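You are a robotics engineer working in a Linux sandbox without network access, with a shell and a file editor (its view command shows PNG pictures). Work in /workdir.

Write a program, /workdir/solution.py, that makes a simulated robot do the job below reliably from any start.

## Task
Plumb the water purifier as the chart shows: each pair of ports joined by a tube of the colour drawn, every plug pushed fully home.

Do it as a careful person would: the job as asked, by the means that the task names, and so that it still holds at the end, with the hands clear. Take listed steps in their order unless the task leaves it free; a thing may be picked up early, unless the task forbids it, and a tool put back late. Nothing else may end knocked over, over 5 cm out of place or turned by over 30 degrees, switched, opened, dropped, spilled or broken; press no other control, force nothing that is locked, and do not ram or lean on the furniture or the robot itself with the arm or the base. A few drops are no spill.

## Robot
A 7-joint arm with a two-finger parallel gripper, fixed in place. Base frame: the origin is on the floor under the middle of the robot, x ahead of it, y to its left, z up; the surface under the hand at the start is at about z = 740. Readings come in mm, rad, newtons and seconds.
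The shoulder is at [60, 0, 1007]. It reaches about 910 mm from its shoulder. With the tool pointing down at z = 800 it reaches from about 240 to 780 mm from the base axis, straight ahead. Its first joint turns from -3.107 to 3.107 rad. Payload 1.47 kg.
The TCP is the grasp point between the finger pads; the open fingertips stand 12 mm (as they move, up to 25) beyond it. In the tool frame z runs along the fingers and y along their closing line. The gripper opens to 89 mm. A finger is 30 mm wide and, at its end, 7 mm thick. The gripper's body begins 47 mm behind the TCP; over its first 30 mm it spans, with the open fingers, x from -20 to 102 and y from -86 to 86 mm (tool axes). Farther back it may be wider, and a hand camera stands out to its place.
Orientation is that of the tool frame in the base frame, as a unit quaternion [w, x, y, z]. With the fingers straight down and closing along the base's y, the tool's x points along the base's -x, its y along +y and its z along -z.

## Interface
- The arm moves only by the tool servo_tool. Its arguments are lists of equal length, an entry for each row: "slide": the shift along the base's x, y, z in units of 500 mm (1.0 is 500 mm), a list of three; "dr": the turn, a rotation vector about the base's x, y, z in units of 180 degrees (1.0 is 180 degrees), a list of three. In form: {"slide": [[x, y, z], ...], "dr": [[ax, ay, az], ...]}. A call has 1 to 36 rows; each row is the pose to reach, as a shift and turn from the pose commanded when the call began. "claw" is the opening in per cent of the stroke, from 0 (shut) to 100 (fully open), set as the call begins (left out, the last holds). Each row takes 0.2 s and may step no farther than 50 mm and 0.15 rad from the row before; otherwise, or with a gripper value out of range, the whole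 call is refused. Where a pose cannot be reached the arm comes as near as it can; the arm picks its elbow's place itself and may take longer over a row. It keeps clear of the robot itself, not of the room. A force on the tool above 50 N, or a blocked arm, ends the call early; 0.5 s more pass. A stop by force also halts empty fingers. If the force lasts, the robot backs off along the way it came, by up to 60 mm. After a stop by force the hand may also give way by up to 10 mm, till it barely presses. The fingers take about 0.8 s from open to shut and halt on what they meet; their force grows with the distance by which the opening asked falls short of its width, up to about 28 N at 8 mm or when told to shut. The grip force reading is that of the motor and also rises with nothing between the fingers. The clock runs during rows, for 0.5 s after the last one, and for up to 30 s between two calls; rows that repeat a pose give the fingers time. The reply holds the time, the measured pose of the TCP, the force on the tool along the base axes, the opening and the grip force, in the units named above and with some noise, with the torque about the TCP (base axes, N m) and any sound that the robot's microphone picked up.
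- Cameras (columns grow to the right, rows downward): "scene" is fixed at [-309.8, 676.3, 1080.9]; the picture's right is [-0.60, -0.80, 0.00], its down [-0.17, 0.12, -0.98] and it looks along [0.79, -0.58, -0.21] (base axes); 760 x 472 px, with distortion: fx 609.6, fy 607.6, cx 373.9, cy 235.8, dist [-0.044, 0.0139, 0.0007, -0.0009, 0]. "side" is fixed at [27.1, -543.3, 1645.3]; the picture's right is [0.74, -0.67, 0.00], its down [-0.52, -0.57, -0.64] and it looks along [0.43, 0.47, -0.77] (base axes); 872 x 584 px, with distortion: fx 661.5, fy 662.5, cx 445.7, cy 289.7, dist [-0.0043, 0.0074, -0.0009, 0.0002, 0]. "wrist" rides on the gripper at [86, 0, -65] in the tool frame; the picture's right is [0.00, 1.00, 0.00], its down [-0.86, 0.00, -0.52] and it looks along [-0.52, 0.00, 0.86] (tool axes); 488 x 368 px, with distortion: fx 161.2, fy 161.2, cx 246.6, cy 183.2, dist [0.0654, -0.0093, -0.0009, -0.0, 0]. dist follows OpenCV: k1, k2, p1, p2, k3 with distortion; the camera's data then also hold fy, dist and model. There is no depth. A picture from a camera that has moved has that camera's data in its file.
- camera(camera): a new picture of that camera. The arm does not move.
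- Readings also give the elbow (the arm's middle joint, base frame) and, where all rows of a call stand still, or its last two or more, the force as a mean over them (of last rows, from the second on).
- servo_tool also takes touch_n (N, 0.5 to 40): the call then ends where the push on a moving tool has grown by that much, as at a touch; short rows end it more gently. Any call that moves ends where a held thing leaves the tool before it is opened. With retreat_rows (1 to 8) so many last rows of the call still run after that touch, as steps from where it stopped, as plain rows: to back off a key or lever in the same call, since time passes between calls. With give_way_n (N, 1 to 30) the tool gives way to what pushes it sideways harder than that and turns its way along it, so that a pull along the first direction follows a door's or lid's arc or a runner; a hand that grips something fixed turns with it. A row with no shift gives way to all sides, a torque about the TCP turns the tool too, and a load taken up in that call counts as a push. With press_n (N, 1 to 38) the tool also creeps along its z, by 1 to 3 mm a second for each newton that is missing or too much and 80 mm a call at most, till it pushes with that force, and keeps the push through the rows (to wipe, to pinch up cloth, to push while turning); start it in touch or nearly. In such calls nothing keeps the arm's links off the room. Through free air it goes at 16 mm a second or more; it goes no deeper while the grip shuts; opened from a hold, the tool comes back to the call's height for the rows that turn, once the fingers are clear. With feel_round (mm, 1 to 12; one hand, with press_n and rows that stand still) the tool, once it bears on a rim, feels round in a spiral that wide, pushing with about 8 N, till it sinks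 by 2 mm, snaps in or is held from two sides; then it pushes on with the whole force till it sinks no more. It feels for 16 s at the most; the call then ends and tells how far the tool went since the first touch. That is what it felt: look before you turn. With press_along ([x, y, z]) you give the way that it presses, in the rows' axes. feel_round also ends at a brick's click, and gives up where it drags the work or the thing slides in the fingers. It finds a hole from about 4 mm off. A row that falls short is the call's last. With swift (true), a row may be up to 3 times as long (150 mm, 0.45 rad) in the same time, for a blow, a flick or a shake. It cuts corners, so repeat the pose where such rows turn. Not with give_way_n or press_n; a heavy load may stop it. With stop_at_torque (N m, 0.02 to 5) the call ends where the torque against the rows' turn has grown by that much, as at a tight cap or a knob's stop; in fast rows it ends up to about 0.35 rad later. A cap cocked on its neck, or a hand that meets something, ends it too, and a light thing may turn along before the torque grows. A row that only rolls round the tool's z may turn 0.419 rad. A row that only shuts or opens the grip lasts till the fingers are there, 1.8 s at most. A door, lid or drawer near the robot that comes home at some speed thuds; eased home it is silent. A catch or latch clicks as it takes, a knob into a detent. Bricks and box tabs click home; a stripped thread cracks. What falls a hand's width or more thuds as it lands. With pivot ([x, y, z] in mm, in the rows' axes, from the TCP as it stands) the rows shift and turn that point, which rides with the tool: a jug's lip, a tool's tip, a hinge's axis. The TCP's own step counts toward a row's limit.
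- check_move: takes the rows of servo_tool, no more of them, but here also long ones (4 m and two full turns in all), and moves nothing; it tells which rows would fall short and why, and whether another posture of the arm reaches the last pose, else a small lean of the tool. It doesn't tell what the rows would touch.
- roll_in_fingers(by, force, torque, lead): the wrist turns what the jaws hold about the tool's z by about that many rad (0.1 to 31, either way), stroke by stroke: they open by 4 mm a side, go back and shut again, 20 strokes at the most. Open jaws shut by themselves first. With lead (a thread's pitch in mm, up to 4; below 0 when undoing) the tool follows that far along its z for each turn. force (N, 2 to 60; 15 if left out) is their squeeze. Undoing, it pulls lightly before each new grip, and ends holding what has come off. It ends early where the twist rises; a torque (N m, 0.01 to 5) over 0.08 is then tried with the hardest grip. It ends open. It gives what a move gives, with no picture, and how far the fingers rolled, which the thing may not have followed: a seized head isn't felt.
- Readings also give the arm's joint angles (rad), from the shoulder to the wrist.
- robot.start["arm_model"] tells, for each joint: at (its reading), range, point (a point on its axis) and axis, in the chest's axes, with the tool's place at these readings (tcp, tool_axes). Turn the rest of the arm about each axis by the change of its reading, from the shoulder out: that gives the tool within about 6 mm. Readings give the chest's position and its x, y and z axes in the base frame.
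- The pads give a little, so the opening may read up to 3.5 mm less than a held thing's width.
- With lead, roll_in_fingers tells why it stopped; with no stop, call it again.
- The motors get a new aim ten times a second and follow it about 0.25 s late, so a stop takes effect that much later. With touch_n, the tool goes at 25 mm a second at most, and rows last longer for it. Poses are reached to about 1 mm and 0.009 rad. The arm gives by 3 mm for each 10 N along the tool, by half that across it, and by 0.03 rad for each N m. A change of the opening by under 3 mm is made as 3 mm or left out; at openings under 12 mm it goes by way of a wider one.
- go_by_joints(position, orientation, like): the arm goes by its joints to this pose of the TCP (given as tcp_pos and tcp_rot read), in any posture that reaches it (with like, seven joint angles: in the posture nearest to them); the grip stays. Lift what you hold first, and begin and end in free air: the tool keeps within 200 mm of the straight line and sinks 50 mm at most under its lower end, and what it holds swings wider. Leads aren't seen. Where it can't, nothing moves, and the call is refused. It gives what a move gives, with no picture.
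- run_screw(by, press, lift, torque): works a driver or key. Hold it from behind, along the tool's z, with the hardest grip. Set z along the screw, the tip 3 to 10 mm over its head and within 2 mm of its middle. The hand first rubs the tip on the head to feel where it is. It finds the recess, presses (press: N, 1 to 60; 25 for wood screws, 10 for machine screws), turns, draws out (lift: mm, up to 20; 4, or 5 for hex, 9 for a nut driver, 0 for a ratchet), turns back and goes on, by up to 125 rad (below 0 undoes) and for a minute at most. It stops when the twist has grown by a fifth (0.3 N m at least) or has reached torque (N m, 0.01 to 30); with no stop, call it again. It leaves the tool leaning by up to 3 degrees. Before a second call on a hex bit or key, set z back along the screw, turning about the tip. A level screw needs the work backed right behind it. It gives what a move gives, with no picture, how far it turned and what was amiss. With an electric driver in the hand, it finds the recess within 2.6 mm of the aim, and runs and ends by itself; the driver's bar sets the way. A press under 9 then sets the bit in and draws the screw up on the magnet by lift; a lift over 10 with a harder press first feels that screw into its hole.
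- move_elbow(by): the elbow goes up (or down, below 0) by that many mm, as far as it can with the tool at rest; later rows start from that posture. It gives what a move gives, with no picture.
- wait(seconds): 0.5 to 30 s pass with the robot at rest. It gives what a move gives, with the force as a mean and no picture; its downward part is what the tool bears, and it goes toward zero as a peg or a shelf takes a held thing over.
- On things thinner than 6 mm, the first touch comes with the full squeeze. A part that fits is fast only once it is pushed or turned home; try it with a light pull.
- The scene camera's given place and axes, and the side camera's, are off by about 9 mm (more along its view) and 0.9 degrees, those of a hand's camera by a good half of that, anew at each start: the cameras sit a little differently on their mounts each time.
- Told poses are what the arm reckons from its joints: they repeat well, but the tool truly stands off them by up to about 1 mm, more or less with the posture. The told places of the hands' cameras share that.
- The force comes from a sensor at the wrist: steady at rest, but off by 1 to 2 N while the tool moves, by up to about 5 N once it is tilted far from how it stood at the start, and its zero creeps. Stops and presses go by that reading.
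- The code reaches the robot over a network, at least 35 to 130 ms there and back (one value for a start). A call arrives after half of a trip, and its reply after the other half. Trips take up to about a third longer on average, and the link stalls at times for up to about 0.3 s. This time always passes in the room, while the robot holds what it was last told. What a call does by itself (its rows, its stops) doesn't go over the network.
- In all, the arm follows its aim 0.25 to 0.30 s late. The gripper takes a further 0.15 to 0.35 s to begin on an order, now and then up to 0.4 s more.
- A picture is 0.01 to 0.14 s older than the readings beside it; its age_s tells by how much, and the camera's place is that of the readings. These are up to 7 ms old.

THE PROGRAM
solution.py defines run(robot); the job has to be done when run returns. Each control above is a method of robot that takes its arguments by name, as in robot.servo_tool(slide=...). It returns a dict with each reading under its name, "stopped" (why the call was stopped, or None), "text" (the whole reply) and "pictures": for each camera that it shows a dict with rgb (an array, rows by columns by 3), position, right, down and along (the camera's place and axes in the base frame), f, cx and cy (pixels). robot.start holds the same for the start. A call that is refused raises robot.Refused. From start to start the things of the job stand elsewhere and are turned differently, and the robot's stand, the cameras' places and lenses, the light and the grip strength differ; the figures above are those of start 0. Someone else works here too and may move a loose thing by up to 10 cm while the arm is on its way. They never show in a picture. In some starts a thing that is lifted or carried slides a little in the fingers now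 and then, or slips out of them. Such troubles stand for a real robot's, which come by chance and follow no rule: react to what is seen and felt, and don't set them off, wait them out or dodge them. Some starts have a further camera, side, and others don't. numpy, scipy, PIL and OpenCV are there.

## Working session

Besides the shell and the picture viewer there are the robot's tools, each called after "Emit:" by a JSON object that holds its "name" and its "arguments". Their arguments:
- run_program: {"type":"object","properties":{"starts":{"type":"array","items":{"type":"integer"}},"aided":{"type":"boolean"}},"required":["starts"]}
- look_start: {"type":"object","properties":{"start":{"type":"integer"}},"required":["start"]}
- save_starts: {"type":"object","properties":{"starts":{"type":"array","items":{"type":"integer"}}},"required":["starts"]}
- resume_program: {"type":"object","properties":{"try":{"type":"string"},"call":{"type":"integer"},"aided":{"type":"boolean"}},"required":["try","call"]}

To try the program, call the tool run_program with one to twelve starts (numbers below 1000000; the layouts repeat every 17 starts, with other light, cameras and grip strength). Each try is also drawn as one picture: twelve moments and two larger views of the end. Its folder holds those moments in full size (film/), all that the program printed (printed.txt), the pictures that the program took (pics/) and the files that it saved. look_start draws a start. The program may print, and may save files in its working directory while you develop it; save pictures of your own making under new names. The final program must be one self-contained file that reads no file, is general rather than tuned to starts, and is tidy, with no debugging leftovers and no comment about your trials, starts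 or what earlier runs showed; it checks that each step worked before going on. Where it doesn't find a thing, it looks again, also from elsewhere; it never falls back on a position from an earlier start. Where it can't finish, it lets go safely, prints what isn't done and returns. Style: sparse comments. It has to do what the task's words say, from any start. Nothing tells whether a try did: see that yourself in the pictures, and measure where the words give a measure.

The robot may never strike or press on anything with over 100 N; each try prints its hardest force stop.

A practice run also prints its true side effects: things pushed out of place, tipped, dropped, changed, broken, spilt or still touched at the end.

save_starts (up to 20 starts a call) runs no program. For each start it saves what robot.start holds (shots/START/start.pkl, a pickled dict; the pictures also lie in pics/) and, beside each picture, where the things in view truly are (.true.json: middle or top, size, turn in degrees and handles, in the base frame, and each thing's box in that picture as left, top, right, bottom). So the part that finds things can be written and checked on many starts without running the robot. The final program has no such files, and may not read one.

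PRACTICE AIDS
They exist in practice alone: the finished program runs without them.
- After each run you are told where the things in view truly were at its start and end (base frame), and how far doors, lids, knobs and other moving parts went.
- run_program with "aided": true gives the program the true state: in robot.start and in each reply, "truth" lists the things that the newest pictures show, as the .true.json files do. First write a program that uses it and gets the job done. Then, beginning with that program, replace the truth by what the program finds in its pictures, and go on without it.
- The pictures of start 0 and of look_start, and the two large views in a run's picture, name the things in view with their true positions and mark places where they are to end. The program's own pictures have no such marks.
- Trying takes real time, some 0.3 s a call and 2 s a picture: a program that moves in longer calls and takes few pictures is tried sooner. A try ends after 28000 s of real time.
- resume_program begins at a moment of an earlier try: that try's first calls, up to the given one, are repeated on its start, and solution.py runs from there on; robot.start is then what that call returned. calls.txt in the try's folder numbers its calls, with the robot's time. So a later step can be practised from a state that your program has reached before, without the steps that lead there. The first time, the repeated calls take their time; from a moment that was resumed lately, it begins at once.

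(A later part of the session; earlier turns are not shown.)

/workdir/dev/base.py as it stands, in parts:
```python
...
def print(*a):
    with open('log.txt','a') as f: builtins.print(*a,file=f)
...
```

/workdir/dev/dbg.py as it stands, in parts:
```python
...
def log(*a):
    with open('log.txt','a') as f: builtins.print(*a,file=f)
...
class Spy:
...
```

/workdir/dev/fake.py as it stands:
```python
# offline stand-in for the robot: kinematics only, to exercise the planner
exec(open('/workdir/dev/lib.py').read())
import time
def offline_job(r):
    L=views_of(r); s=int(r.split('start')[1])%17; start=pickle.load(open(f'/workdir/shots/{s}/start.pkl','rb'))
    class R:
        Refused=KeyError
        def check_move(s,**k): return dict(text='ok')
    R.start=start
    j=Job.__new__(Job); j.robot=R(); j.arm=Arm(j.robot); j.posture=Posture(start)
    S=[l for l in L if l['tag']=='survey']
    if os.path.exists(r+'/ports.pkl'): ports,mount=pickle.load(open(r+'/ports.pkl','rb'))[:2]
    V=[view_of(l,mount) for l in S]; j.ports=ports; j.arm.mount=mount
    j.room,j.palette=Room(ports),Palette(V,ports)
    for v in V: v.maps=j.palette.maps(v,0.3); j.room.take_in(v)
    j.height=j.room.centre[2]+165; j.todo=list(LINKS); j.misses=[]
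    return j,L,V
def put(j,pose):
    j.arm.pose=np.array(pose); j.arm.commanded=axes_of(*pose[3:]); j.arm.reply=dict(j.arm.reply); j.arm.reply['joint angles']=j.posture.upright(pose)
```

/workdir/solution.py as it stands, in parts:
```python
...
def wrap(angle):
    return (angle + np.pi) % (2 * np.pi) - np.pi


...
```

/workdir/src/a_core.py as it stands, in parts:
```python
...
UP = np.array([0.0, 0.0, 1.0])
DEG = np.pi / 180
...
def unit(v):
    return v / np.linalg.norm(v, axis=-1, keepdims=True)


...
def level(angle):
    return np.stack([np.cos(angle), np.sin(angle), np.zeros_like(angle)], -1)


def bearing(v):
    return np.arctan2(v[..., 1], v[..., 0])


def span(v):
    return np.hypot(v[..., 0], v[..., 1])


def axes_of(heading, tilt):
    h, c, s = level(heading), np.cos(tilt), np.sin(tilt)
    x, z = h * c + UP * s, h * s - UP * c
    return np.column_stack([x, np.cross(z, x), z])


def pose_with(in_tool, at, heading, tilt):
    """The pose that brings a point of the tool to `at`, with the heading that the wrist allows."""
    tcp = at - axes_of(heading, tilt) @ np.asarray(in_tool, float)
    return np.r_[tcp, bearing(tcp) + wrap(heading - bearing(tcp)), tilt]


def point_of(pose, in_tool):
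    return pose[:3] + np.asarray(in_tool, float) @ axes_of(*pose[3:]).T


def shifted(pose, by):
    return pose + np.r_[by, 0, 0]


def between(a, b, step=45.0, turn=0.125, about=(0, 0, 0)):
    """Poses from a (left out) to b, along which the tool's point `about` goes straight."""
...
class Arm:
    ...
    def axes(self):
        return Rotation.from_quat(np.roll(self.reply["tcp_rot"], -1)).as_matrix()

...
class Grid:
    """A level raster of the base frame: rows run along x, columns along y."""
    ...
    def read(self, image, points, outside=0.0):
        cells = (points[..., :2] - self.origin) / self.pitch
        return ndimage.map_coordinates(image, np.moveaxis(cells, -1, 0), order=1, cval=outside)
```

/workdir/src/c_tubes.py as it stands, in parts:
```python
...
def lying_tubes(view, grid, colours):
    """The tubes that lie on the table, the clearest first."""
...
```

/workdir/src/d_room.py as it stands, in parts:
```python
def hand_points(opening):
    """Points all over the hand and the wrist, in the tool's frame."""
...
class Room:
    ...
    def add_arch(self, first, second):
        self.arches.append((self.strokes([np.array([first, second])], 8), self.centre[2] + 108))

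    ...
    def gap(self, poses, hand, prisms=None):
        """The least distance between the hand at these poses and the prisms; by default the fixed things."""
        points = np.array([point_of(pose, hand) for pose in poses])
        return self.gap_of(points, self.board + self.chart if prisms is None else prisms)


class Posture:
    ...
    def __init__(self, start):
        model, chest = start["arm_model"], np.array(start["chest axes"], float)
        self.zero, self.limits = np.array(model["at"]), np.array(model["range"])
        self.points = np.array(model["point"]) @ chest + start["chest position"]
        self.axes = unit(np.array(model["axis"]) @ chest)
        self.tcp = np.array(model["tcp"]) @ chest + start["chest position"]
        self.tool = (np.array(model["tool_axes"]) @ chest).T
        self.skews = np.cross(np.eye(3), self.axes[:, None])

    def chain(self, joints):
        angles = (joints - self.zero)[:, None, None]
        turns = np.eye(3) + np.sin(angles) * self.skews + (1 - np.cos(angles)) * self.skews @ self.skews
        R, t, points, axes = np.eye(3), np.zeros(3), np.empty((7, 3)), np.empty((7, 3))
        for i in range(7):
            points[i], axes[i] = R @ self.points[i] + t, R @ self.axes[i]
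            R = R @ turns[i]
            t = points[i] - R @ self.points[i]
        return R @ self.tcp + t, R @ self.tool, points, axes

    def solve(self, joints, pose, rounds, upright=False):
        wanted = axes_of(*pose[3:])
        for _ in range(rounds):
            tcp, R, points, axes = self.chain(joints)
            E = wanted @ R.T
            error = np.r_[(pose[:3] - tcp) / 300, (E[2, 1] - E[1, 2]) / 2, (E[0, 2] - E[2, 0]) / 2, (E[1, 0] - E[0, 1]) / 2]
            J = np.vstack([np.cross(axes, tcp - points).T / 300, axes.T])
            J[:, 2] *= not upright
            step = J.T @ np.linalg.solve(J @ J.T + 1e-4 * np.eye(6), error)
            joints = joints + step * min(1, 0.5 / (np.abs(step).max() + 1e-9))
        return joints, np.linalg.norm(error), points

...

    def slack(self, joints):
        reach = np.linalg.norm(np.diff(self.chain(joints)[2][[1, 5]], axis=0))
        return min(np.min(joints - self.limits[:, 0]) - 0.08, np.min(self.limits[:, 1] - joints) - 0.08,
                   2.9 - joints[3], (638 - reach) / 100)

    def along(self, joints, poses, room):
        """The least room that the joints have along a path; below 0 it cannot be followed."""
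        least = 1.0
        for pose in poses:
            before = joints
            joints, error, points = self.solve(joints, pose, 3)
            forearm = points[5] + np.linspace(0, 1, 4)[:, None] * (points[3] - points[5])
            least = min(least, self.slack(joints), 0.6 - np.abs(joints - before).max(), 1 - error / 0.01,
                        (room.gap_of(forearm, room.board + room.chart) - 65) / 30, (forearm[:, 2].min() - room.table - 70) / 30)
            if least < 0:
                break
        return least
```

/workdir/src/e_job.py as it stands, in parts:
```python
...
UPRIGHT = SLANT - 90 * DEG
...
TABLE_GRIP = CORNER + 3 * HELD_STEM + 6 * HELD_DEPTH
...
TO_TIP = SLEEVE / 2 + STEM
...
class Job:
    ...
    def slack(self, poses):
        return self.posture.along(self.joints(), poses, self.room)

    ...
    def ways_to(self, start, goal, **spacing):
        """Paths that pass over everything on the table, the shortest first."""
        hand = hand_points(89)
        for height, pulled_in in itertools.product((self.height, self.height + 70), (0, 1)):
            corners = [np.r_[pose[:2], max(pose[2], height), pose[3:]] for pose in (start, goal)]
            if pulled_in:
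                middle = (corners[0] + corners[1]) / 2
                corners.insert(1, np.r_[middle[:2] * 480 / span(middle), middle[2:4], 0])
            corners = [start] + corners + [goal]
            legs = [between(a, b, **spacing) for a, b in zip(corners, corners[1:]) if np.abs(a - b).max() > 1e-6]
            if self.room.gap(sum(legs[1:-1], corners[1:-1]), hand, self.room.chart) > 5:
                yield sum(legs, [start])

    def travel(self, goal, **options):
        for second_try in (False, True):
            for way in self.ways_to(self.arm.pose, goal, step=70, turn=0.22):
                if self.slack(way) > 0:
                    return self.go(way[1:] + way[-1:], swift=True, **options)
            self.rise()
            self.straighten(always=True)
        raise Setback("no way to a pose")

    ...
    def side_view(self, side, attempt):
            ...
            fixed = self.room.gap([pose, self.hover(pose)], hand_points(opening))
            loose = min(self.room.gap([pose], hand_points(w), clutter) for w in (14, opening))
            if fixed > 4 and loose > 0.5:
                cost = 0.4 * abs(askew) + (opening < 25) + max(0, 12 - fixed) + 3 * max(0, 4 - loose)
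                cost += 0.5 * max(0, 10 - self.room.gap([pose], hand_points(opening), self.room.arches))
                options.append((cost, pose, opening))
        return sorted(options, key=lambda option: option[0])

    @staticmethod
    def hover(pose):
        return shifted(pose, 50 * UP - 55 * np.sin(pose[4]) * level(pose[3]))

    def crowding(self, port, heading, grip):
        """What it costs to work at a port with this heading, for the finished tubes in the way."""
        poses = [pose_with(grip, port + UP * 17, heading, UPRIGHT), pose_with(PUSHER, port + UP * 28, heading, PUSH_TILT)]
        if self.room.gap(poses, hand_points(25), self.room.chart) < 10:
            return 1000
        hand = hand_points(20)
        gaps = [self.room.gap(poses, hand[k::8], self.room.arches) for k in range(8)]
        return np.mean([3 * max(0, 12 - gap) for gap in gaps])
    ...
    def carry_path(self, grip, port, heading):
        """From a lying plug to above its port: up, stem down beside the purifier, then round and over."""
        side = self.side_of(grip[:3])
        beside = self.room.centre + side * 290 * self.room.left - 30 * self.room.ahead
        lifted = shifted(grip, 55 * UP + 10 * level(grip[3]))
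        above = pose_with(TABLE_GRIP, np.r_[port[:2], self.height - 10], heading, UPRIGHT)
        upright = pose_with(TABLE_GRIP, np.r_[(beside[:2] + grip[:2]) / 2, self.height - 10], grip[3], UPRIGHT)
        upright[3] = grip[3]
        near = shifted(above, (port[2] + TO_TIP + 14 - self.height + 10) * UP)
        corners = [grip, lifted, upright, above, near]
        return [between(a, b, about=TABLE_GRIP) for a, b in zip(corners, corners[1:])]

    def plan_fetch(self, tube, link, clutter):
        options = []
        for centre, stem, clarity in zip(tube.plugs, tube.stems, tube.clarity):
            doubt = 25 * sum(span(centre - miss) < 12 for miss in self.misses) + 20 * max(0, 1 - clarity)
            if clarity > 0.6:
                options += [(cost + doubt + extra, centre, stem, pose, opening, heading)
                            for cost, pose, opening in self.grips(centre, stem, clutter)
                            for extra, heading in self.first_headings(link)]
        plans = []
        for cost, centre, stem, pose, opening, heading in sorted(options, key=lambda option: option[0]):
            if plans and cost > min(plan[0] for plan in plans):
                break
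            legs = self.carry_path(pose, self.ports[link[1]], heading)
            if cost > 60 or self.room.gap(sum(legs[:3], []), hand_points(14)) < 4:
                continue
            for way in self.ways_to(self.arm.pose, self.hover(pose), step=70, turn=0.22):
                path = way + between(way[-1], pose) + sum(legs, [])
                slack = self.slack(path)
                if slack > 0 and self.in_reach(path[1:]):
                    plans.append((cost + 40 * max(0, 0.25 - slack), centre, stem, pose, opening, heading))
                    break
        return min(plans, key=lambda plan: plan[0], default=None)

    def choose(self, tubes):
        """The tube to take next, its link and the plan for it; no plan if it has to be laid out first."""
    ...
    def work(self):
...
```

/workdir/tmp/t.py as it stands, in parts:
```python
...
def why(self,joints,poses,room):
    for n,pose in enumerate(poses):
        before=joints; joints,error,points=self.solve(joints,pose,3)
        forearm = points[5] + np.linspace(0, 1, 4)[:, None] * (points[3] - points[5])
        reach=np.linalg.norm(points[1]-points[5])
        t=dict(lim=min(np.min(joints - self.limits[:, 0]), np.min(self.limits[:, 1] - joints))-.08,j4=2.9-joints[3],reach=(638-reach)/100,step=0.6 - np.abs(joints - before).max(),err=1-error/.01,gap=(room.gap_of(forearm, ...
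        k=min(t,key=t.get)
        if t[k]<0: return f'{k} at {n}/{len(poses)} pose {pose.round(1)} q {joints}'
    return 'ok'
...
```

```bash
cd /workdir && python - <<'E'
s=open('src/d_room.py').read()
s=s.replace('''        self.skews = np.cross(np.eye(3), self.axes[:, None])
''','''        self.skews = np.cross(np.eye(3), self.axes[:, None])
        self.shoulder, self.wrist = self.points[1], (self.points[5] - self.tcp) @ self.tool

    def tucked(self, pose, limit=612):
        """The pose, drawn in toward the shoulder as far as the arm's reach asks."""
        arm = point_of(pose, self.wrist) - self.shoulder
        excess = max(0, span(arm) - np.sqrt(max(limit ** 2 - arm[2] ** 2, 0)))
        return shifted(pose, -excess * level(bearing(arm)))

    def through(self, corners, **spacing):
        """A path from the first corner (left out) through the others, bowed inward where it is too far."""
        path = []
        for a, b in zip(corners, corners[1:]):
            if np.abs(a - b).max() > 1e-6:
                limit = max(612, *(np.linalg.norm(point_of(end, self.wrist) - self.shoulder) for end in (a, b)))
                knots = [a] + [self.tucked(pose, limit) for pose in between(a, b, **spacing)]
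                path += sum((between(p, q, **spacing) for p, q in zip(knots, knots[1:])), [])
        return path
''')
s=s.replace('''            J = np.vstack([np.cross(axes, tcp - points).T / 300, axes.T])
''','''            if np.linalg.norm(error) < 0.002:
                break
            J = np.vstack([np.cross(axes, tcp - points).T / 300, axes.T])
''')
s=s.replace("joints, error, points = self.solve(joints, pose, 3)","joints, error, points = self.solve(joints, pose, 8)")
s=s.replace("0.6 - np.abs(joints - before).max()","1 - np.abs(joints - before).max()")
s=s.replace('''    def slack(self, joints):
        reach = np.linalg.norm(np.diff(self.chain(joints)[2][[1, 5]], axis=0))
''','''    def slack(self, joints, points=None):
        points = self.chain(joints)[2] if points is None else points
        reach = np.linalg.norm(points[5] - points[1])
''')
s=s.replace("least = min(least, self.slack(joints),","least = min(least, self.slack(joints, points),")
open('src/d_room.py','w').write(s)
s=open('src/e_job.py').read()
old=s[s.index("        hand = hand_points(89)\n        for height, pulled_in"):s.index("    def travel(self")]
new='''        hand = hand_points(89)
        for height, pulled_in in itertools.product((self.height, self.height + 70), (0, 1)):
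            corners = [self.posture.tucked(np.r_[pose[:2], max(pose[2], height), pose[3:]]) for pose in (start, goal)]
            if pulled_in:
                middle = (corners[0] + corners[1]) / 2
                corners.insert(1, np.r_[middle[:2] * 480 / span(middle), middle[2:4], 0])
            aloft = self.posture.through(corners, **spacing)
            if self.room.gap(corners[:1] + aloft, hand, self.room.chart) > 5:
                yield ([start] + self.posture.through([start, corners[0]], **spacing) + aloft
                       + self.posture.through([corners[-1], goal], **spacing))

'''
s=s.replace(old,new)
s=s.replace('''    @staticmethod
    def hover(pose):
        return shifted(pose, 50 * UP - 55 * np.sin(pose[4]) * level(pose[3]))
''','''    def hover(self, pose):
        return self.posture.tucked(shifted(pose, 50 * UP - 55 * np.sin(pose[4]) * level(pose[3])), 625)
''')
old=s[s.index("        lifted = shifted(grip, 55 * UP + 10"):s.index("    def plan_fetch(")]
new='''        lifted = self.posture.tucked(shifted(grip, 55 * UP + 10 * level(grip[3])), 625)
        above = pose_with(TABLE_GRIP, np.r_[port[:2], self.height - 10], heading, UPRIGHT)
        upright = pose_with(TABLE_GRIP, np.r_[(beside[:2] + grip[:2]) / 2, self.height - 10], grip[3], UPRIGHT)
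        upright[3] = grip[3] + np.clip(above[3] - grip[3], -70 * DEG, 70 * DEG)
        near = shifted(above, (port[2] + TO_TIP + 14 - self.height + 10) * UP)
        corners = [grip, lifted, self.posture.tucked(upright), self.posture.tucked(above), near]
        return [self.posture.through(pair) for pair in zip(corners, corners[1:])]

'''
s=s.replace(old,new)
open('src/e_job.py','w').write(s)
t=open('tmp/t.py').read()
t=t.replace("self.solve(joints,pose,3)","self.solve(joints,pose,8)").replace("step=0.6 -","step=1 -")
open('tmp/t.py','w').write(t)
E
python tmp/t.py; python - <<'E'
import os; os.chdir('/workdir')
exec(open('dev/fake.py').read())
j,L,V=offline_job('runs/016_start20'); print(j.posture.shoulder,j.posture.wrist,j.posture.limits.T, j.posture.points)
E
```

```text
runs/016_start20 [528.31 -45.42 807.01]
[537.8  231.21 974.74   1.61   0.24] [ 0.36  0.14  0.    1.88  0.27  1.06 -1.37]
[363. 227.] 186 upright True 4 ok
[596.65 211.58 747.01] no grip
[445. 241.] 174 upright True 4 ok
[677. 216.] -26 upright True 4 ok
[376. 322.] 203 upright True 4 ok
[590. 416.] 25 upright True 4 ok
[708. 399.] 2 upright True 4 ok
[474. 396.] 182 upright False 4 err at 12/64 pose [467.6 373.9 793.6   3.2   0.9] q [ 0.48  1.4   0.31  0.43  0.17  2.06 -2.5 ]
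[ 558.79 -320.52  974.74   -1.53    0.24] [-0.5   0.31  0.    1.66 -0.24  1.05  1.14]
[ 659. -315.] 4 upright True 4 ok
[ 426. -336.] -174 upright True 4 ok
[ 733. -358.] 1 upright True 4 ok
[ 499. -359.] -180 upright False 4 reach at 14/66 pose [ 489.3 -336.   785.2   -3.1    0.9] q [-0.44  1.34 -0.14  0.54 -0.29  2.03  2.58]
[ 735. -423.] 4 upright True 4 ok
[ 501. -435.] -176 upright False 4 reach at 14/68 pose [ 466.1 -384.2  793.6   -3.1    0.9] q [-0.49  1.27 -0.16  0.66 -0.36  1.93  2.49]
[ 595. -474.] 6 upright True 4 ok
[ 362. -500.] -174 upright True 4 ok
runs/016_start26 [556.58 -37.96 806.4 ]
[565.49 238.69 974.13   1.61   0.24] [ 0.36  0.23  0.    1.76  0.26  1.09 -1.37]
[490. 274.] 191 upright False 4 err at 15/67 pose [502.4 276.6 768.    3.3   0.9] q [ 0.41  1.43  0.21  0.42  0.06  2.14 -2.8 ]
[718. 324.] 13 upright True 4 ok
[715.47 149.65 746.4 ] no grip
[600. 353.] 121 upright True 4 ok
[543.46 193.46 746.4 ] no grip
[762. 276.] 14 upright True 4 ok
[714. 349.] -12 upright True 4 ok
[489. 412.] 161 upright False 4 reach at 14/63 pose [501.1 407.8 768.    2.8   0.9] q [ 0.45  1.42  0.19  0.48  0.45  1.84 -2.29]
[ 587.63 -313.    974.13   -1.53    0.24] [-0.46  0.39  0.    1.55 -0.24  1.09  1.17]
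[ 700. -316.] -2 upright True 4 ok
[ 466. -315.] -190 upright False 4 reach at 15/67 pose [ 478.4 -316.9  768.    -3.3    0.9] q [-0.43  1.34 -0.26  0.6  -0.09  2.03  2.71]
[ 728. -365.] 2 upright True 4 ok
[ 494. -376.] -178 upright False 4 reach at 13/64 pose [ 488.2 -354.   793.    -3.1    0.9] q [-0.44  1.5  -0.35  0.25 -0.16  2.13  2.45]
[ 400. -399.] -183 upright True 4 ok
[ 634. -413.] -3 upright True 4 ok
[ 700. -479.] 17 upright False 4 ok
[ 475. -543.] -160 upright False 4 reach at 12/63 pose [ 455.1 -486.4  801.3   -2.8    0.9] q [-0.52  1.28 -0.31  0.67 -0.43  1.69  2.16]
runs/016_start29 [583.38  90.13 806.65]
[584.32 366.92 974.38   1.64   0.24] [ 0.54  0.5   0.    1.39  0.24  1.16 -1.19]
[416. 347.] 190 upright True 4 ok
[650.15 345.64 746.65] no grip
[691. 429.] 7 upright True 4 ok
[459. 403.] 187 upright False 4 err at 13/65 pose [452.9 382.1 793.2   3.3   0.9] q [ 0.51  1.39  0.34  0.44  0.12  2.08 -2.53]
[390. 413.] 187 upright True 4 ok
[622. 442.] 7 upright True 4 ok
[418. 590.] 163 upright False 4 reach at 12/63 pose [406.6 533.8 801.5   2.9   0.9] q [ 0.62  1.31  0.33  0.62  0.43  1.68 -2.12]
[641. 520.] -18 upright True 4 ok
[ 622.34 -183.9   974.38   -1.5     0.24] [-0.23  0.35  0.    1.6  -0.26  1.13  1.37]
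[ 722. -221.] 11 upright True 4 ok
[ 492. -265.] -170 upright True 4 ok
[ 651. -320.] 0 upright True 4 ok
[ 417. -322.] -179 upright True 4 ok
[ 651. -196.] 82 upright True 4 ok
[ 630. -429.] -92 upright True 4 ok
[ 561. -249.] 89 upright True 4 ok
[ 523. -479.] -98 upright True 4 ok
[  60.1   -0.1 1006.9] [  65.19  -39.04 -246.82] [[-3.05 -2.02 -3.05 -0.05 -3.05 -1.66 -3.05]
 [ 3.05  2.06  3.05  3.16  3.05  3.11  3.05]] [[  60.1   -0.1 1006.9]
 [  60.1   -0.1 1006.9]
 [  62.7    1.4 1299.9]
 [ 107.7   28.4 1299.4]
 [ 406.6  207.4 1343.1]
 [ 406.6  207.4 1343.1]
 [ 471.9  246.4 1246.1]]
```

```bash
cd /workdir && python - <<'E'
s=open('src/d_room.py').read()
old=s[s.index("        self.shoulder, self.wrist = "):s.index("    def through(")]
new='''        wrist = (self.points[5] - self.tcp) @ self.tool
        self.shoulder, self.wrist_offset, self.hand_length = self.points[1], span(wrist), -wrist[2]

    def stretch(self, pose):
        """From the shoulder to the wrist's centre, which lies a little beside the tool's axis."""
        z = axes_of(*pose[3:])[:, 2]
        arm = pose[:3] - self.hand_length * z - self.shoulder
        return arm - self.wrist_offset * unit(arm - (arm @ z) * z + 1e-6)

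    def tucked(self, pose, limit=612):
        """The pose, drawn in toward the shoulder as far as the arm's reach asks."""
        arm = self.stretch(pose)
        excess = max(0, span(arm) - np.sqrt(max(limit ** 2 - arm[2] ** 2, 0)))
        return shifted(pose, -excess * level(bearing(arm)))

'''
s=s.replace(old,new)
s=s.replace("limit = max(612, *(np.linalg.norm(point_of(end, self.wrist) - self.shoulder) for end in (a, b)))","limit = max(612, np.linalg.norm(self.stretch(a)), np.linalg.norm(self.stretch(b)))")
open('src/d_room.py','w').write(s)
E
python tmp/t.py | cut -c1-110 | grep -v "True 4 ok"
cat > tmp/t2.py <<'E'
exec(open('dev/fake.py').read())
for r in sorted(glob.glob('runs/016_start*')):
    j,L,V=offline_job(r); c=j.room.centre
    print(r,c)
    for v,side in ((V[-1],-1),(V[-5],1)):
        T=lying_tubes(v,Grid(c+[30,side*370,-60],300,190,1.5),range(4))
        for _ in range(4):
            spot,p=j.side_view(side,0); put(j,p); t0=time.time()
            ch=j.choose(T)
            if not ch: print('none'); break
            t,link,plan=ch; T=[x for x in T if x is not t]
            for x in T: x.covered=0
            if plan: print('  ',link,'cost %.0f'%plan[0],plan[1][:2].round(),round(plan[3][3]/DEG),plan[4],round(plan[5]/DEG),'%.1fs'%(time.time()-t0))
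            else:
                print('  ',link,'LAYOUT',t.plugs[:,:2].round().tolist(),'%.1fs'%(time.time()-t0))
            j.todo.remove(link); j.room.add_arch(j.ports[link[1]],j.ports[link[2]])
E
python tmp/t2.py
```

```text
runs/016_start20 [528.31 -45.42 807.01]
[537.8  231.21 974.74   1.61   0.24] [ 0.36  0.14  0.    1.88  0.27  1.06 -1.37]
[596.65 211.58 747.01] no grip
[474. 396.] 182 upright False 4 err at 12/64 pose [467.6 374.7 793.6   3.2   0.9] q [ 0.47  1.38  0.32  0.47  
[ 558.79 -320.52  974.74   -1.53    0.24] [-0.5   0.31  0.    1.66 -0.24  1.05  1.14]
[ 499. -359.] -180 upright False 4 err at 12/63 pose [ 492.3 -339.   793.6   -3.1    0.9] q [-0.41  1.4  -0.32
[ 501. -435.] -176 upright False 4 err at 12/65 pose [ 472.6 -393.6  801.9   -3.1    0.9] q [-0.43  1.37 -0.47
runs/016_start26 [556.58 -37.96 806.4 ]
[565.49 238.69 974.13   1.61   0.24] [ 0.36  0.23  0.    1.76  0.26  1.09 -1.37]
[490. 274.] 191 upright False 4 err at 14/66 pose [502.4 276.6 768.    3.3   0.9] q [ 0.41  1.47  0.24  0.33  
[715.47 149.65 746.4 ] no grip
[543.46 193.46 746.4 ] no grip
[489. 412.] 161 upright False 4 reach at 12/60 pose [501.1 407.8 768.    2.8   0.9] q [ 0.43  1.43  0.25  0.47
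[ 587.63 -313.    974.13   -1.53    0.24] [-0.46  0.39  0.    1.55 -0.24  1.09  1.17]
[ 466. -315.] -190 upright False 4 reach at 14/66 pose [ 478.4 -316.9  768.    -3.3    0.9] q [-0.43  1.34 -0.
[ 494. -376.] -178 upright False 4 err at 12/63 pose [ 488.3 -354.7  793.    -3.1    0.9] q [-0.43  1.43 -0.33
[ 700. -479.] 17 upright False 4 ok
[ 475. -543.] -160 upright False 4 reach at 11/62 pose [ 459.4 -493.1  801.3   -2.8    0.9] q [-0.55  1.47 -0.
runs/016_start29 [583.38  90.13 806.65]
[584.32 366.92 974.38   1.64   0.24] [ 0.54  0.5   0.    1.39  0.24  1.16 -1.19]
[650.15 345.64 746.65] no grip
[459. 403.] 187 upright False 4 err at 12/64 pose [453.1 381.9 793.2   3.3   0.9] q [ 0.52  1.43  0.36  0.37  
[418. 590.] 163 upright False 4 reach at 11/61 pose [408.7 538.5 801.5   2.9   0.9] q [ 0.65  1.41  0.36  0.45
[ 622.34 -183.9   974.38   -1.5     0.24] [-0.23  0.35  0.    1.6  -0.26  1.13  1.37]
runs/016_start18 [376.65 110.65 806.76]
   ('blue', 'MEMBRANE OUT', 'TASTE IN') cost 0 [ 640. -211.] 34 30 86 1.5s
   ('black', 'DRAIN', 'RESTRICTOR OUT') cost 11 [ 326. -245.] -181 30 71 2.3s
   ('black', 'WASTE', 'RESTRICTOR IN') cost 27 [ 316. -305.] -173 30 281 0.3s
   ('white', 'SEDIMENT OUT', 'CARBON IN') LAYOUT [[297.0, -149.0], [531.0, -154.0]] 0.1s
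   ('white', 'CARBON OUT', 'PUMP IN') cost 6 [493. 476.] -1 30 -94 1.9s
   ('white', 'MEMBRANE IN', 'PUMP OUT') cost 4 [298. 395.] 185 27 -94 1.3s
   ('blue', 'TASTE OUT', 'FAUCET') cost 0 [612. 513.] -13 30 -94 1.2s
   ('red', 'SEDIMENT IN', 'SUPPLY') LAYOUT [[366.0, 344.0], [573.0, 451.0]] 1.1s
runs/016_start20 [528.31 -45.42 807.01]
   ('black', 'DRAIN', 'RESTRICTOR OUT') cost 0 [ 595. -474.] 6 30 92 0.5s
   ('black', 'WASTE', 'RESTRICTOR IN') cost 1 [ 735. -423.] 4 30 92 0.3s
   ('white', 'SEDIMENT OUT', 'CARBON IN') cost 3 [ 659. -315.] 4 21 92 0.5s
   ('blue', 'MEMBRANE OUT', 'TASTE IN') cost 1 [ 733. -358.] 1 30 92 0.3s
   ('white', 'CARBON OUT', 'PUMP IN') cost 5 [376. 322.] 203 30 -88 0.7s
   ('blue', 'TASTE OUT', 'FAUCET') cost 1 [708. 399.] 2 30 -88 0.5s
   ('red', 'SEDIMENT IN', 'SUPPLY') cost 9 [363. 227.] 186 27 -88 0.3s
   ('white', 'MEMBRANE IN', 'PUMP OUT') cost 3 [445. 241.] 174 21 -88 0.1s
runs/016_start26 [556.58 -37.96 806.4 ]
   ('black', 'DRAIN', 'RESTRICTOR OUT') cost 1 [ 634. -413.] -3 30 92 0.7s
   ('blue', 'MEMBRANE OUT', 'TASTE IN') cost 1 [ 728. -365.] 2 30 92 1.0s
   ('white', 'SEDIMENT OUT', 'CARBON IN') cost 4 [ 700. -316.] -2 21 92 1.3s
   ('black', 'WASTE', 'RESTRICTOR IN') cost 38 [ 700. -479.] 7 27 272 1.1s
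   ('white', 'CARBON OUT', 'PUMP IN') cost 7 [600. 353.] 111 27 -88 0.9s
   ('red', 'SEDIMENT IN', 'SUPPLY') cost 6 [762. 276.] 14 27 -88 1.4s
   ('blue', 'TASTE OUT', 'FAUCET') cost 9 [489. 412.] 151 27 -88 1.4s
   ('white', 'MEMBRANE IN', 'PUMP OUT') cost 3 [718. 324.] 13 30 -88 0.3s
runs/016_start29 [583.38  90.13 806.65]
   ('blue', 'MEMBRANE OUT', 'TASTE IN') cost 4 [ 651. -196.] 72 27 94 0.3s
   ('black', 'DRAIN', 'RESTRICTOR OUT') cost 0 [ 722. -221.] 11 30 94 0.5s
   ('black', 'WASTE', 'RESTRICTOR IN') cost 28 [ 651. -320.] 0 30 289 0.3s
   ('white', 'SEDIMENT OUT', 'CARBON IN') cost 5 [ 561. -249.] 79 27 94 0.3s
   ('white', 'CARBON OUT', 'PUMP IN') cost 2 [691. 429.] 7 30 -86 0.9s
   ('white', 'MEMBRANE IN', 'PUMP OUT') cost 1 [622. 442.] 7 30 -86 0.5s
   ('blue', 'TASTE OUT', 'FAUCET') cost 6 [641. 520.] -8 27 -86 0.9s
   ('red', 'SEDIMENT IN', 'SUPPLY') cost 9 [416. 347.] 190 27 -86 0.2s
runs/016_start31 [517.46  52.23 806.93]
   ('black', 'DRAIN', 'RESTRICTOR OUT') cost 2 [ 400. -329.] -181 30 94 0.4s
   ('black', 'WASTE', 'RESTRICTOR IN') cost 2 [ 788. -363.] -14 30 94 0.5s
   ('blue', 'MEMBRANE OUT', 'TASTE IN') cost 0 [ 724. -241.] 9 30 94 0.4s
   ('white', 'SEDIMENT OUT', 'CARBON IN') cost 0 [ 621. -232.] 0 30 94 0.1s
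   ('red', 'SEDIMENT IN', 'SUPPLY') cost 3 [766. 309.] -4 30 -86 0.6s
   ('white', 'CARBON OUT', 'PUMP IN') cost 0 [661. 340.] -1 30 -86 0.3s
   ('white', 'MEMBRANE IN', 'PUMP OUT') cost 2 [770. 417.] 3 30 -86 0.7s
   ('blue', 'TASTE OUT', 'FAUCET') cost 0 [693. 377.] -15 30 -86 0.2s
runs/016_start32 [471.34  32.85 807.43]
   ('blue', 'MEMBRANE OUT', 'TASTE IN') cost 1 [ 754. -307.] -10 30 88 0.5s
   ('black', 'DRAIN', 'RESTRICTOR OUT') cost 3 [ 679. -346.] 13 30 73 0.8s
   ('white', 'SEDIMENT OUT', 'CARBON IN') cost 17 [ 584. -230.] 18 31 88 0.5s
   ('black', 'WASTE', 'RESTRICTOR IN') cost 30 [ 371. -311.] -200 30 283 0.3s
   ('white', 'CARBON OUT', 'PUMP IN') cost 0 [337. 352.] 178 30 -92 0.6s
   ('white', 'MEMBRANE IN', 'PUMP OUT') cost 1 [713. 356.] -8 30 -92 0.9s
   ('blue', 'TASTE OUT', 'FAUCET') cost 0 [645. 460.] -6 30 -92 0.9s
   ('red', 'SEDIMENT IN', 'SUPPLY') cost 4 [641. 309.] -5 30 -92 0.6s
```

```bash
cd /workdir && cat > dev/wrap.py <<'E'

def run(robot):
    import traceback
    global print
    robot = Spy(robot)
    def print(*a):
        log('PRINT', *a); builtins.print(*a)
    t0 = time.process_time()
    try:
        job = Job(robot)
        pickle.dump((job.ports, job.arm.mount), open('ports.pkl', 'wb'))
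        plumb = job.plumb
        def limited(tube, link, plan):
            log('PLUMB', link, 'cost', round(plan[0], 1), np.round(plan[1]), 'cpu', round(time.process_time() - t0))
            plumb(tube, link, plan)
            if len(job.todo) <= 8 - LIMIT: job.todo.clear()
        job.plumb = limited
        job.work()
    except Exception:
        print(traceback.format_exc())
    log('END cpu', round(time.process_time() - t0))
E
cat > dev/build.sh <<'E'
#!/bin/bash
# usage: dev/build.sh LIMIT  (dev build)   |  dev/build.sh final
cd /workdir
if [ "$1" = final ]; then cat src/*.py > solution.py; else (cat src/*.py dev/dbg.py; echo "LIMIT=${1:-8}"; cat ${2:-dev/wrap.py}) > solution.py; fi
python -m py_compile solution.py && echo built
E
chmod +x dev/build.sh; dev/build.sh 2
```

```text
built
```

Emit:
{"name": "run_program", "arguments": {"starts": [20,31,32,29], "aided": true}}

```text
start 20: the program ran to its end; ended at 309 s after 257 calls; force stops 0; side effects: none; picture: runs/017_start20/film.png
truly, at the start (base frame, mm): red tube middle [481.0, 220.0, 745.0]; red tube plug middle [357.0, 228.0, 747.0], turned -94.0 degrees; red tube plug middle [605.0, 211.0, 747.0], turned -94.0 degrees; white tube middle [544.0, -325.0, 745.0]; white tube plug middle [420.0, -336.0, 747.0], turned -85.0 degrees; white tube plug middle [668.0, -314.0, 747.0], turned -85.0 degrees; white tube middle [562.0, 229.0, 745.0]; white tube plug middle [438.0, 242.0, 747.0], turned -96.0 degrees; white tube plug middle [686.0, 216.0, 747.0], turned -96.0 degrees; white tube middle [485.0, 365.0, 747.0]; white tube plug middle [370.0, 319.0, 747.0], turned -68.0 degrees; white tube plug middle [598.0, 419.0, 747.0], turned -58.0 degrees; blue tube middle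 [618.0, -358.0, 745.0]; blue tube plug middle [494.0, -358.0, 747.0], turned -90.0 degrees; blue tube plug middle [743.0, -358.0, 747.0], turned -90.0 degrees; blue tube middle [592.0, 397.0, 745.0]
truly, at the end (base frame, mm): red tube middle [481.0, 220.0, 745.0]; red tube plug middle [357.0, 228.0, 747.0], turned -94.0 degrees; red tube plug middle [605.0, 211.0, 747.0], turned -94.0 degrees; white tube middle [460.0, -180.0, 877.0]; white tube plug middle [498.0, -169.0, 812.0], turned 178.0 degrees; white tube plug middle [428.0, -171.0, 812.0], turned -36.0 degrees; white tube middle [562.0, 229.0, 745.0]; white tube plug middle [438.0, 242.0, 747.0], turned -96.0 degrees; white tube plug middle [686.0, 216.0, 747.0], turned -96.0 degrees; white tube middle [485.0, 365.0, 747.0]; white tube plug middle [370.0, 319.0, 747.0], turned -68.0 degrees; white tube plug middle [598.0, 419.0, 747.0], turned -58.0 degrees; blue tube middle [618.0, -358.0, 745.0]; blue tube plug middle [494.0, -358.0, 747.0], turned -90.0 degrees; blue tube plug middle [743.0, -358.0, 747.0], turned -90.0 degrees; blue tube middle [592.0, 397.0, 745.0]
retrying: the plug is not in its port
retrying: no way to bend the tube to its second port
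retrying: no way to bend the tube to its second port
retrying: no way to bend the tube to its second port
retrying: no way to bend the tube to its second port
retrying: no way to bend the tube to its second port

start 31: the program ran to its end; ended at 270 s after 153 calls; force stops 5, the hardest at 50 N; side effects: none; picture: runs/017_start31/film.png
truly, at the start (base frame, mm): red tube middle [649.0, 310.0, 745.0]; red tube plug middle [525.0, 304.0, 747.0], turned -85.0 degrees; red tube plug middle [774.0, 307.0, 747.0], turned -94.0 degrees; white tube middle [504.0, -234.0, 745.0]; white tube plug middle [379.0, -234.0, 747.0], turned -90.0 degrees; white tube plug middle [628.0, -234.0, 747.0], turned -90.0 degrees; white tube middle [544.0, 337.0, 745.0]; white tube plug middle [420.0, 328.0, 747.0], turned -84.0 degrees; white tube plug middle [669.0, 338.0, 747.0], turned -91.0 degrees; white tube middle [653.0, 407.0, 747.0]; white tube plug middle [529.0, 398.0, 747.0], turned -85.0 degrees; white tube plug middle [777.0, 416.0, 747.0], turned -86.0 degrees; blue tube middle [609.0, -261.0, 745.0]; blue tube plug middle [486.0, -280.0, 747.0], turned -81.0 degrees; blue tube plug middle [732.0, -241.0, 747.0], turned -81.0 degrees; blue tube middle [580.0, 405.0, 745.0]
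truly, at the end (base frame, mm): red tube middle [649.0, 310.0, 745.0]; red tube plug middle [525.0, 304.0, 747.0], turned -85.0 degrees; red tube plug middle [774.0, 307.0, 747.0], turned -94.0 degrees; white tube middle [504.0, -235.0, 745.0]; white tube plug middle [379.0, -234.0, 747.0], turned -91.0 degrees; white tube plug middle [628.0, -235.0, 747.0], turned -90.0 degrees; white tube middle [544.0, 337.0, 745.0]; white tube plug middle [420.0, 328.0, 747.0], turned -84.0 degrees; white tube plug middle [669.0, 338.0, 747.0], turned -91.0 degrees; white tube middle [653.0, 407.0, 747.0]; white tube plug middle [529.0, 398.0, 747.0], turned -85.0 degrees; white tube plug middle [777.0, 416.0, 747.0], turned -86.0 degrees; blue tube middle [595.0, -76.0, 877.0]; blue tube plug middle [630.0, -65.0, 812.0], turned -176.0 degrees; blue tube plug middle [560.0, -70.0, 812.0], turned 8.0 degrees; blue tube middle [580.0, 405.0, 745.0]
retrying: the plug is not in its port
retrying: no way to bend the tube to its second port

start 32: the program ran to its end; ended at 214 s after 131 calls; force stops 1, the hardest at 50 N; side effects: none; picture: runs/017_start32/film.png
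truly, at the start (base frame, mm): red tube middle [525.0, 320.0, 745.0]; red tube plug middle [401.0, 330.0, 747.0], turned -95.0 degrees; red tube plug middle [649.0, 309.0, 747.0], turned -95.0 degrees; white tube middle [469.0, -226.0, 745.0]; white tube plug middle [345.0, -222.0, 747.0], turned -92.0 degrees; white tube plug middle [594.0, -230.0, 747.0], turned -92.0 degrees; white tube middle [455.0, 347.0, 745.0]; white tube plug middle [331.0, 353.0, 747.0], turned -93.0 degrees; white tube plug middle [580.0, 341.0, 747.0], turned -93.0 degrees; white tube middle [598.0, 371.0, 745.0]; white tube plug middle [475.0, 386.0, 747.0], turned -97.0 degrees; white tube plug middle [722.0, 356.0, 747.0], turned -97.0 degrees; blue tube middle [641.0, -287.0, 745.0]; blue tube plug middle [518.0, -265.0, 747.0], turned -100.0 degrees; blue tube plug middle [763.0, -308.0, 747.0], turned -100.0 degrees; blue tube middle [529.0, 472.0, 745.0]
truly, at the end (base frame, mm): red tube middle [525.0, 320.0, 745.0]; red tube plug middle [401.0, 330.0, 747.0], turned -95.0 degrees; red tube plug middle [649.0, 309.0, 747.0], turned -95.0 degrees; white tube middle [394.0, -95.0, 877.0]; white tube plug middle [431.0, -88.0, 812.0], turned -179.0 degrees; white tube plug middle [361.0, -85.0, 812.0], turned -19.0 degrees; white tube middle [455.0, 347.0, 745.0]; white tube plug middle [331.0, 353.0, 747.0], turned -93.0 degrees; white tube plug middle [580.0, 341.0, 747.0], turned -93.0 degrees; white tube middle [598.0, 371.0, 745.0]; white tube plug middle [475.0, 386.0, 747.0], turned -97.0 degrees; white tube plug middle [722.0, 356.0, 747.0], turned -97.0 degrees; blue tube middle [535.0, -100.0, 878.0]; blue tube plug middle [572.0, -94.0, 812.0], turned 173.0 degrees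; blue tube plug middle [501.0, -91.0, 812.0], turned -15.0 degrees; blue tube middle [529.0, 472.0, 745.0]

start 29: the program ran to its end; ended at 218 s after 148 calls; force stops 0; side effects: none; picture: runs/017_start29/film.png
truly, at the start (base frame, mm): red tube middle [535.0, 345.0, 745.0]; red tube plug middle [411.0, 346.0, 747.0], turned -90.0 degrees; red tube plug middle [660.0, 345.0, 747.0], turned -90.0 degrees; white tube middle [555.0, -323.0, 748.0]; white tube plug middle [565.0, -199.0, 747.0], turned -97.0 degrees; white tube plug middle [537.0, -446.0, 747.0], turned 163.0 degrees; white tube middle [578.0, 415.0, 745.0]; white tube plug middle [454.0, 401.0, 747.0], turned -83.0 degrees; white tube plug middle [702.0, 429.0, 747.0], turned -84.0 degrees; white tube middle [508.0, 426.0, 745.0]; white tube plug middle [384.0, 411.0, 747.0], turned -83.0 degrees; white tube plug middle [631.0, 441.0, 747.0], turned -83.0 degrees; blue tube middle [636.0, -313.0, 751.0]; blue tube plug middle [619.0, -436.0, 747.0], turned -9.0 degrees; blue tube plug middle [653.0, -190.0, 747.0], turned -7.0 degrees; blue tube middle [531.0, 554.0, 745.0]
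truly, at the end (base frame, mm): red tube middle [535.0, 345.0, 745.0]; red tube plug middle [411.0, 346.0, 747.0], turned -90.0 degrees; red tube plug middle [660.0, 345.0, 747.0], turned -90.0 degrees; white tube middle [522.0, -43.0, 878.0]; white tube plug middle [487.0, -40.0, 812.0], turned -85.0 degrees; white tube plug middle [558.0, -35.0, 812.0], turned -112.0 degrees; white tube middle [578.0, 415.0, 745.0]; white tube plug middle [454.0, 401.0, 747.0], turned -83.0 degrees; white tube plug middle [702.0, 429.0, 747.0], turned -84.0 degrees; white tube middle [508.0, 426.0, 745.0]; white tube plug middle [384.0, 411.0, 747.0], turned -83.0 degrees; white tube plug middle [631.0, 441.0, 747.0], turned -83.0 degrees; blue tube middle [663.0, -94.0, 880.0]; blue tube plug middle [721.0, -194.0, 868.0], turned 36.0 degrees; blue tube plug middle [627.0, -31.0, 812.0], turned 15.0 degrees; blue tube middle [531.0, 554.0, 745.0]
retrying: no way to bend the tube to its second port
retrying: no way to bend the tube to its second port
retrying: no way to bend the tube to its second port
retrying: no way to bend the tube to its second port
```

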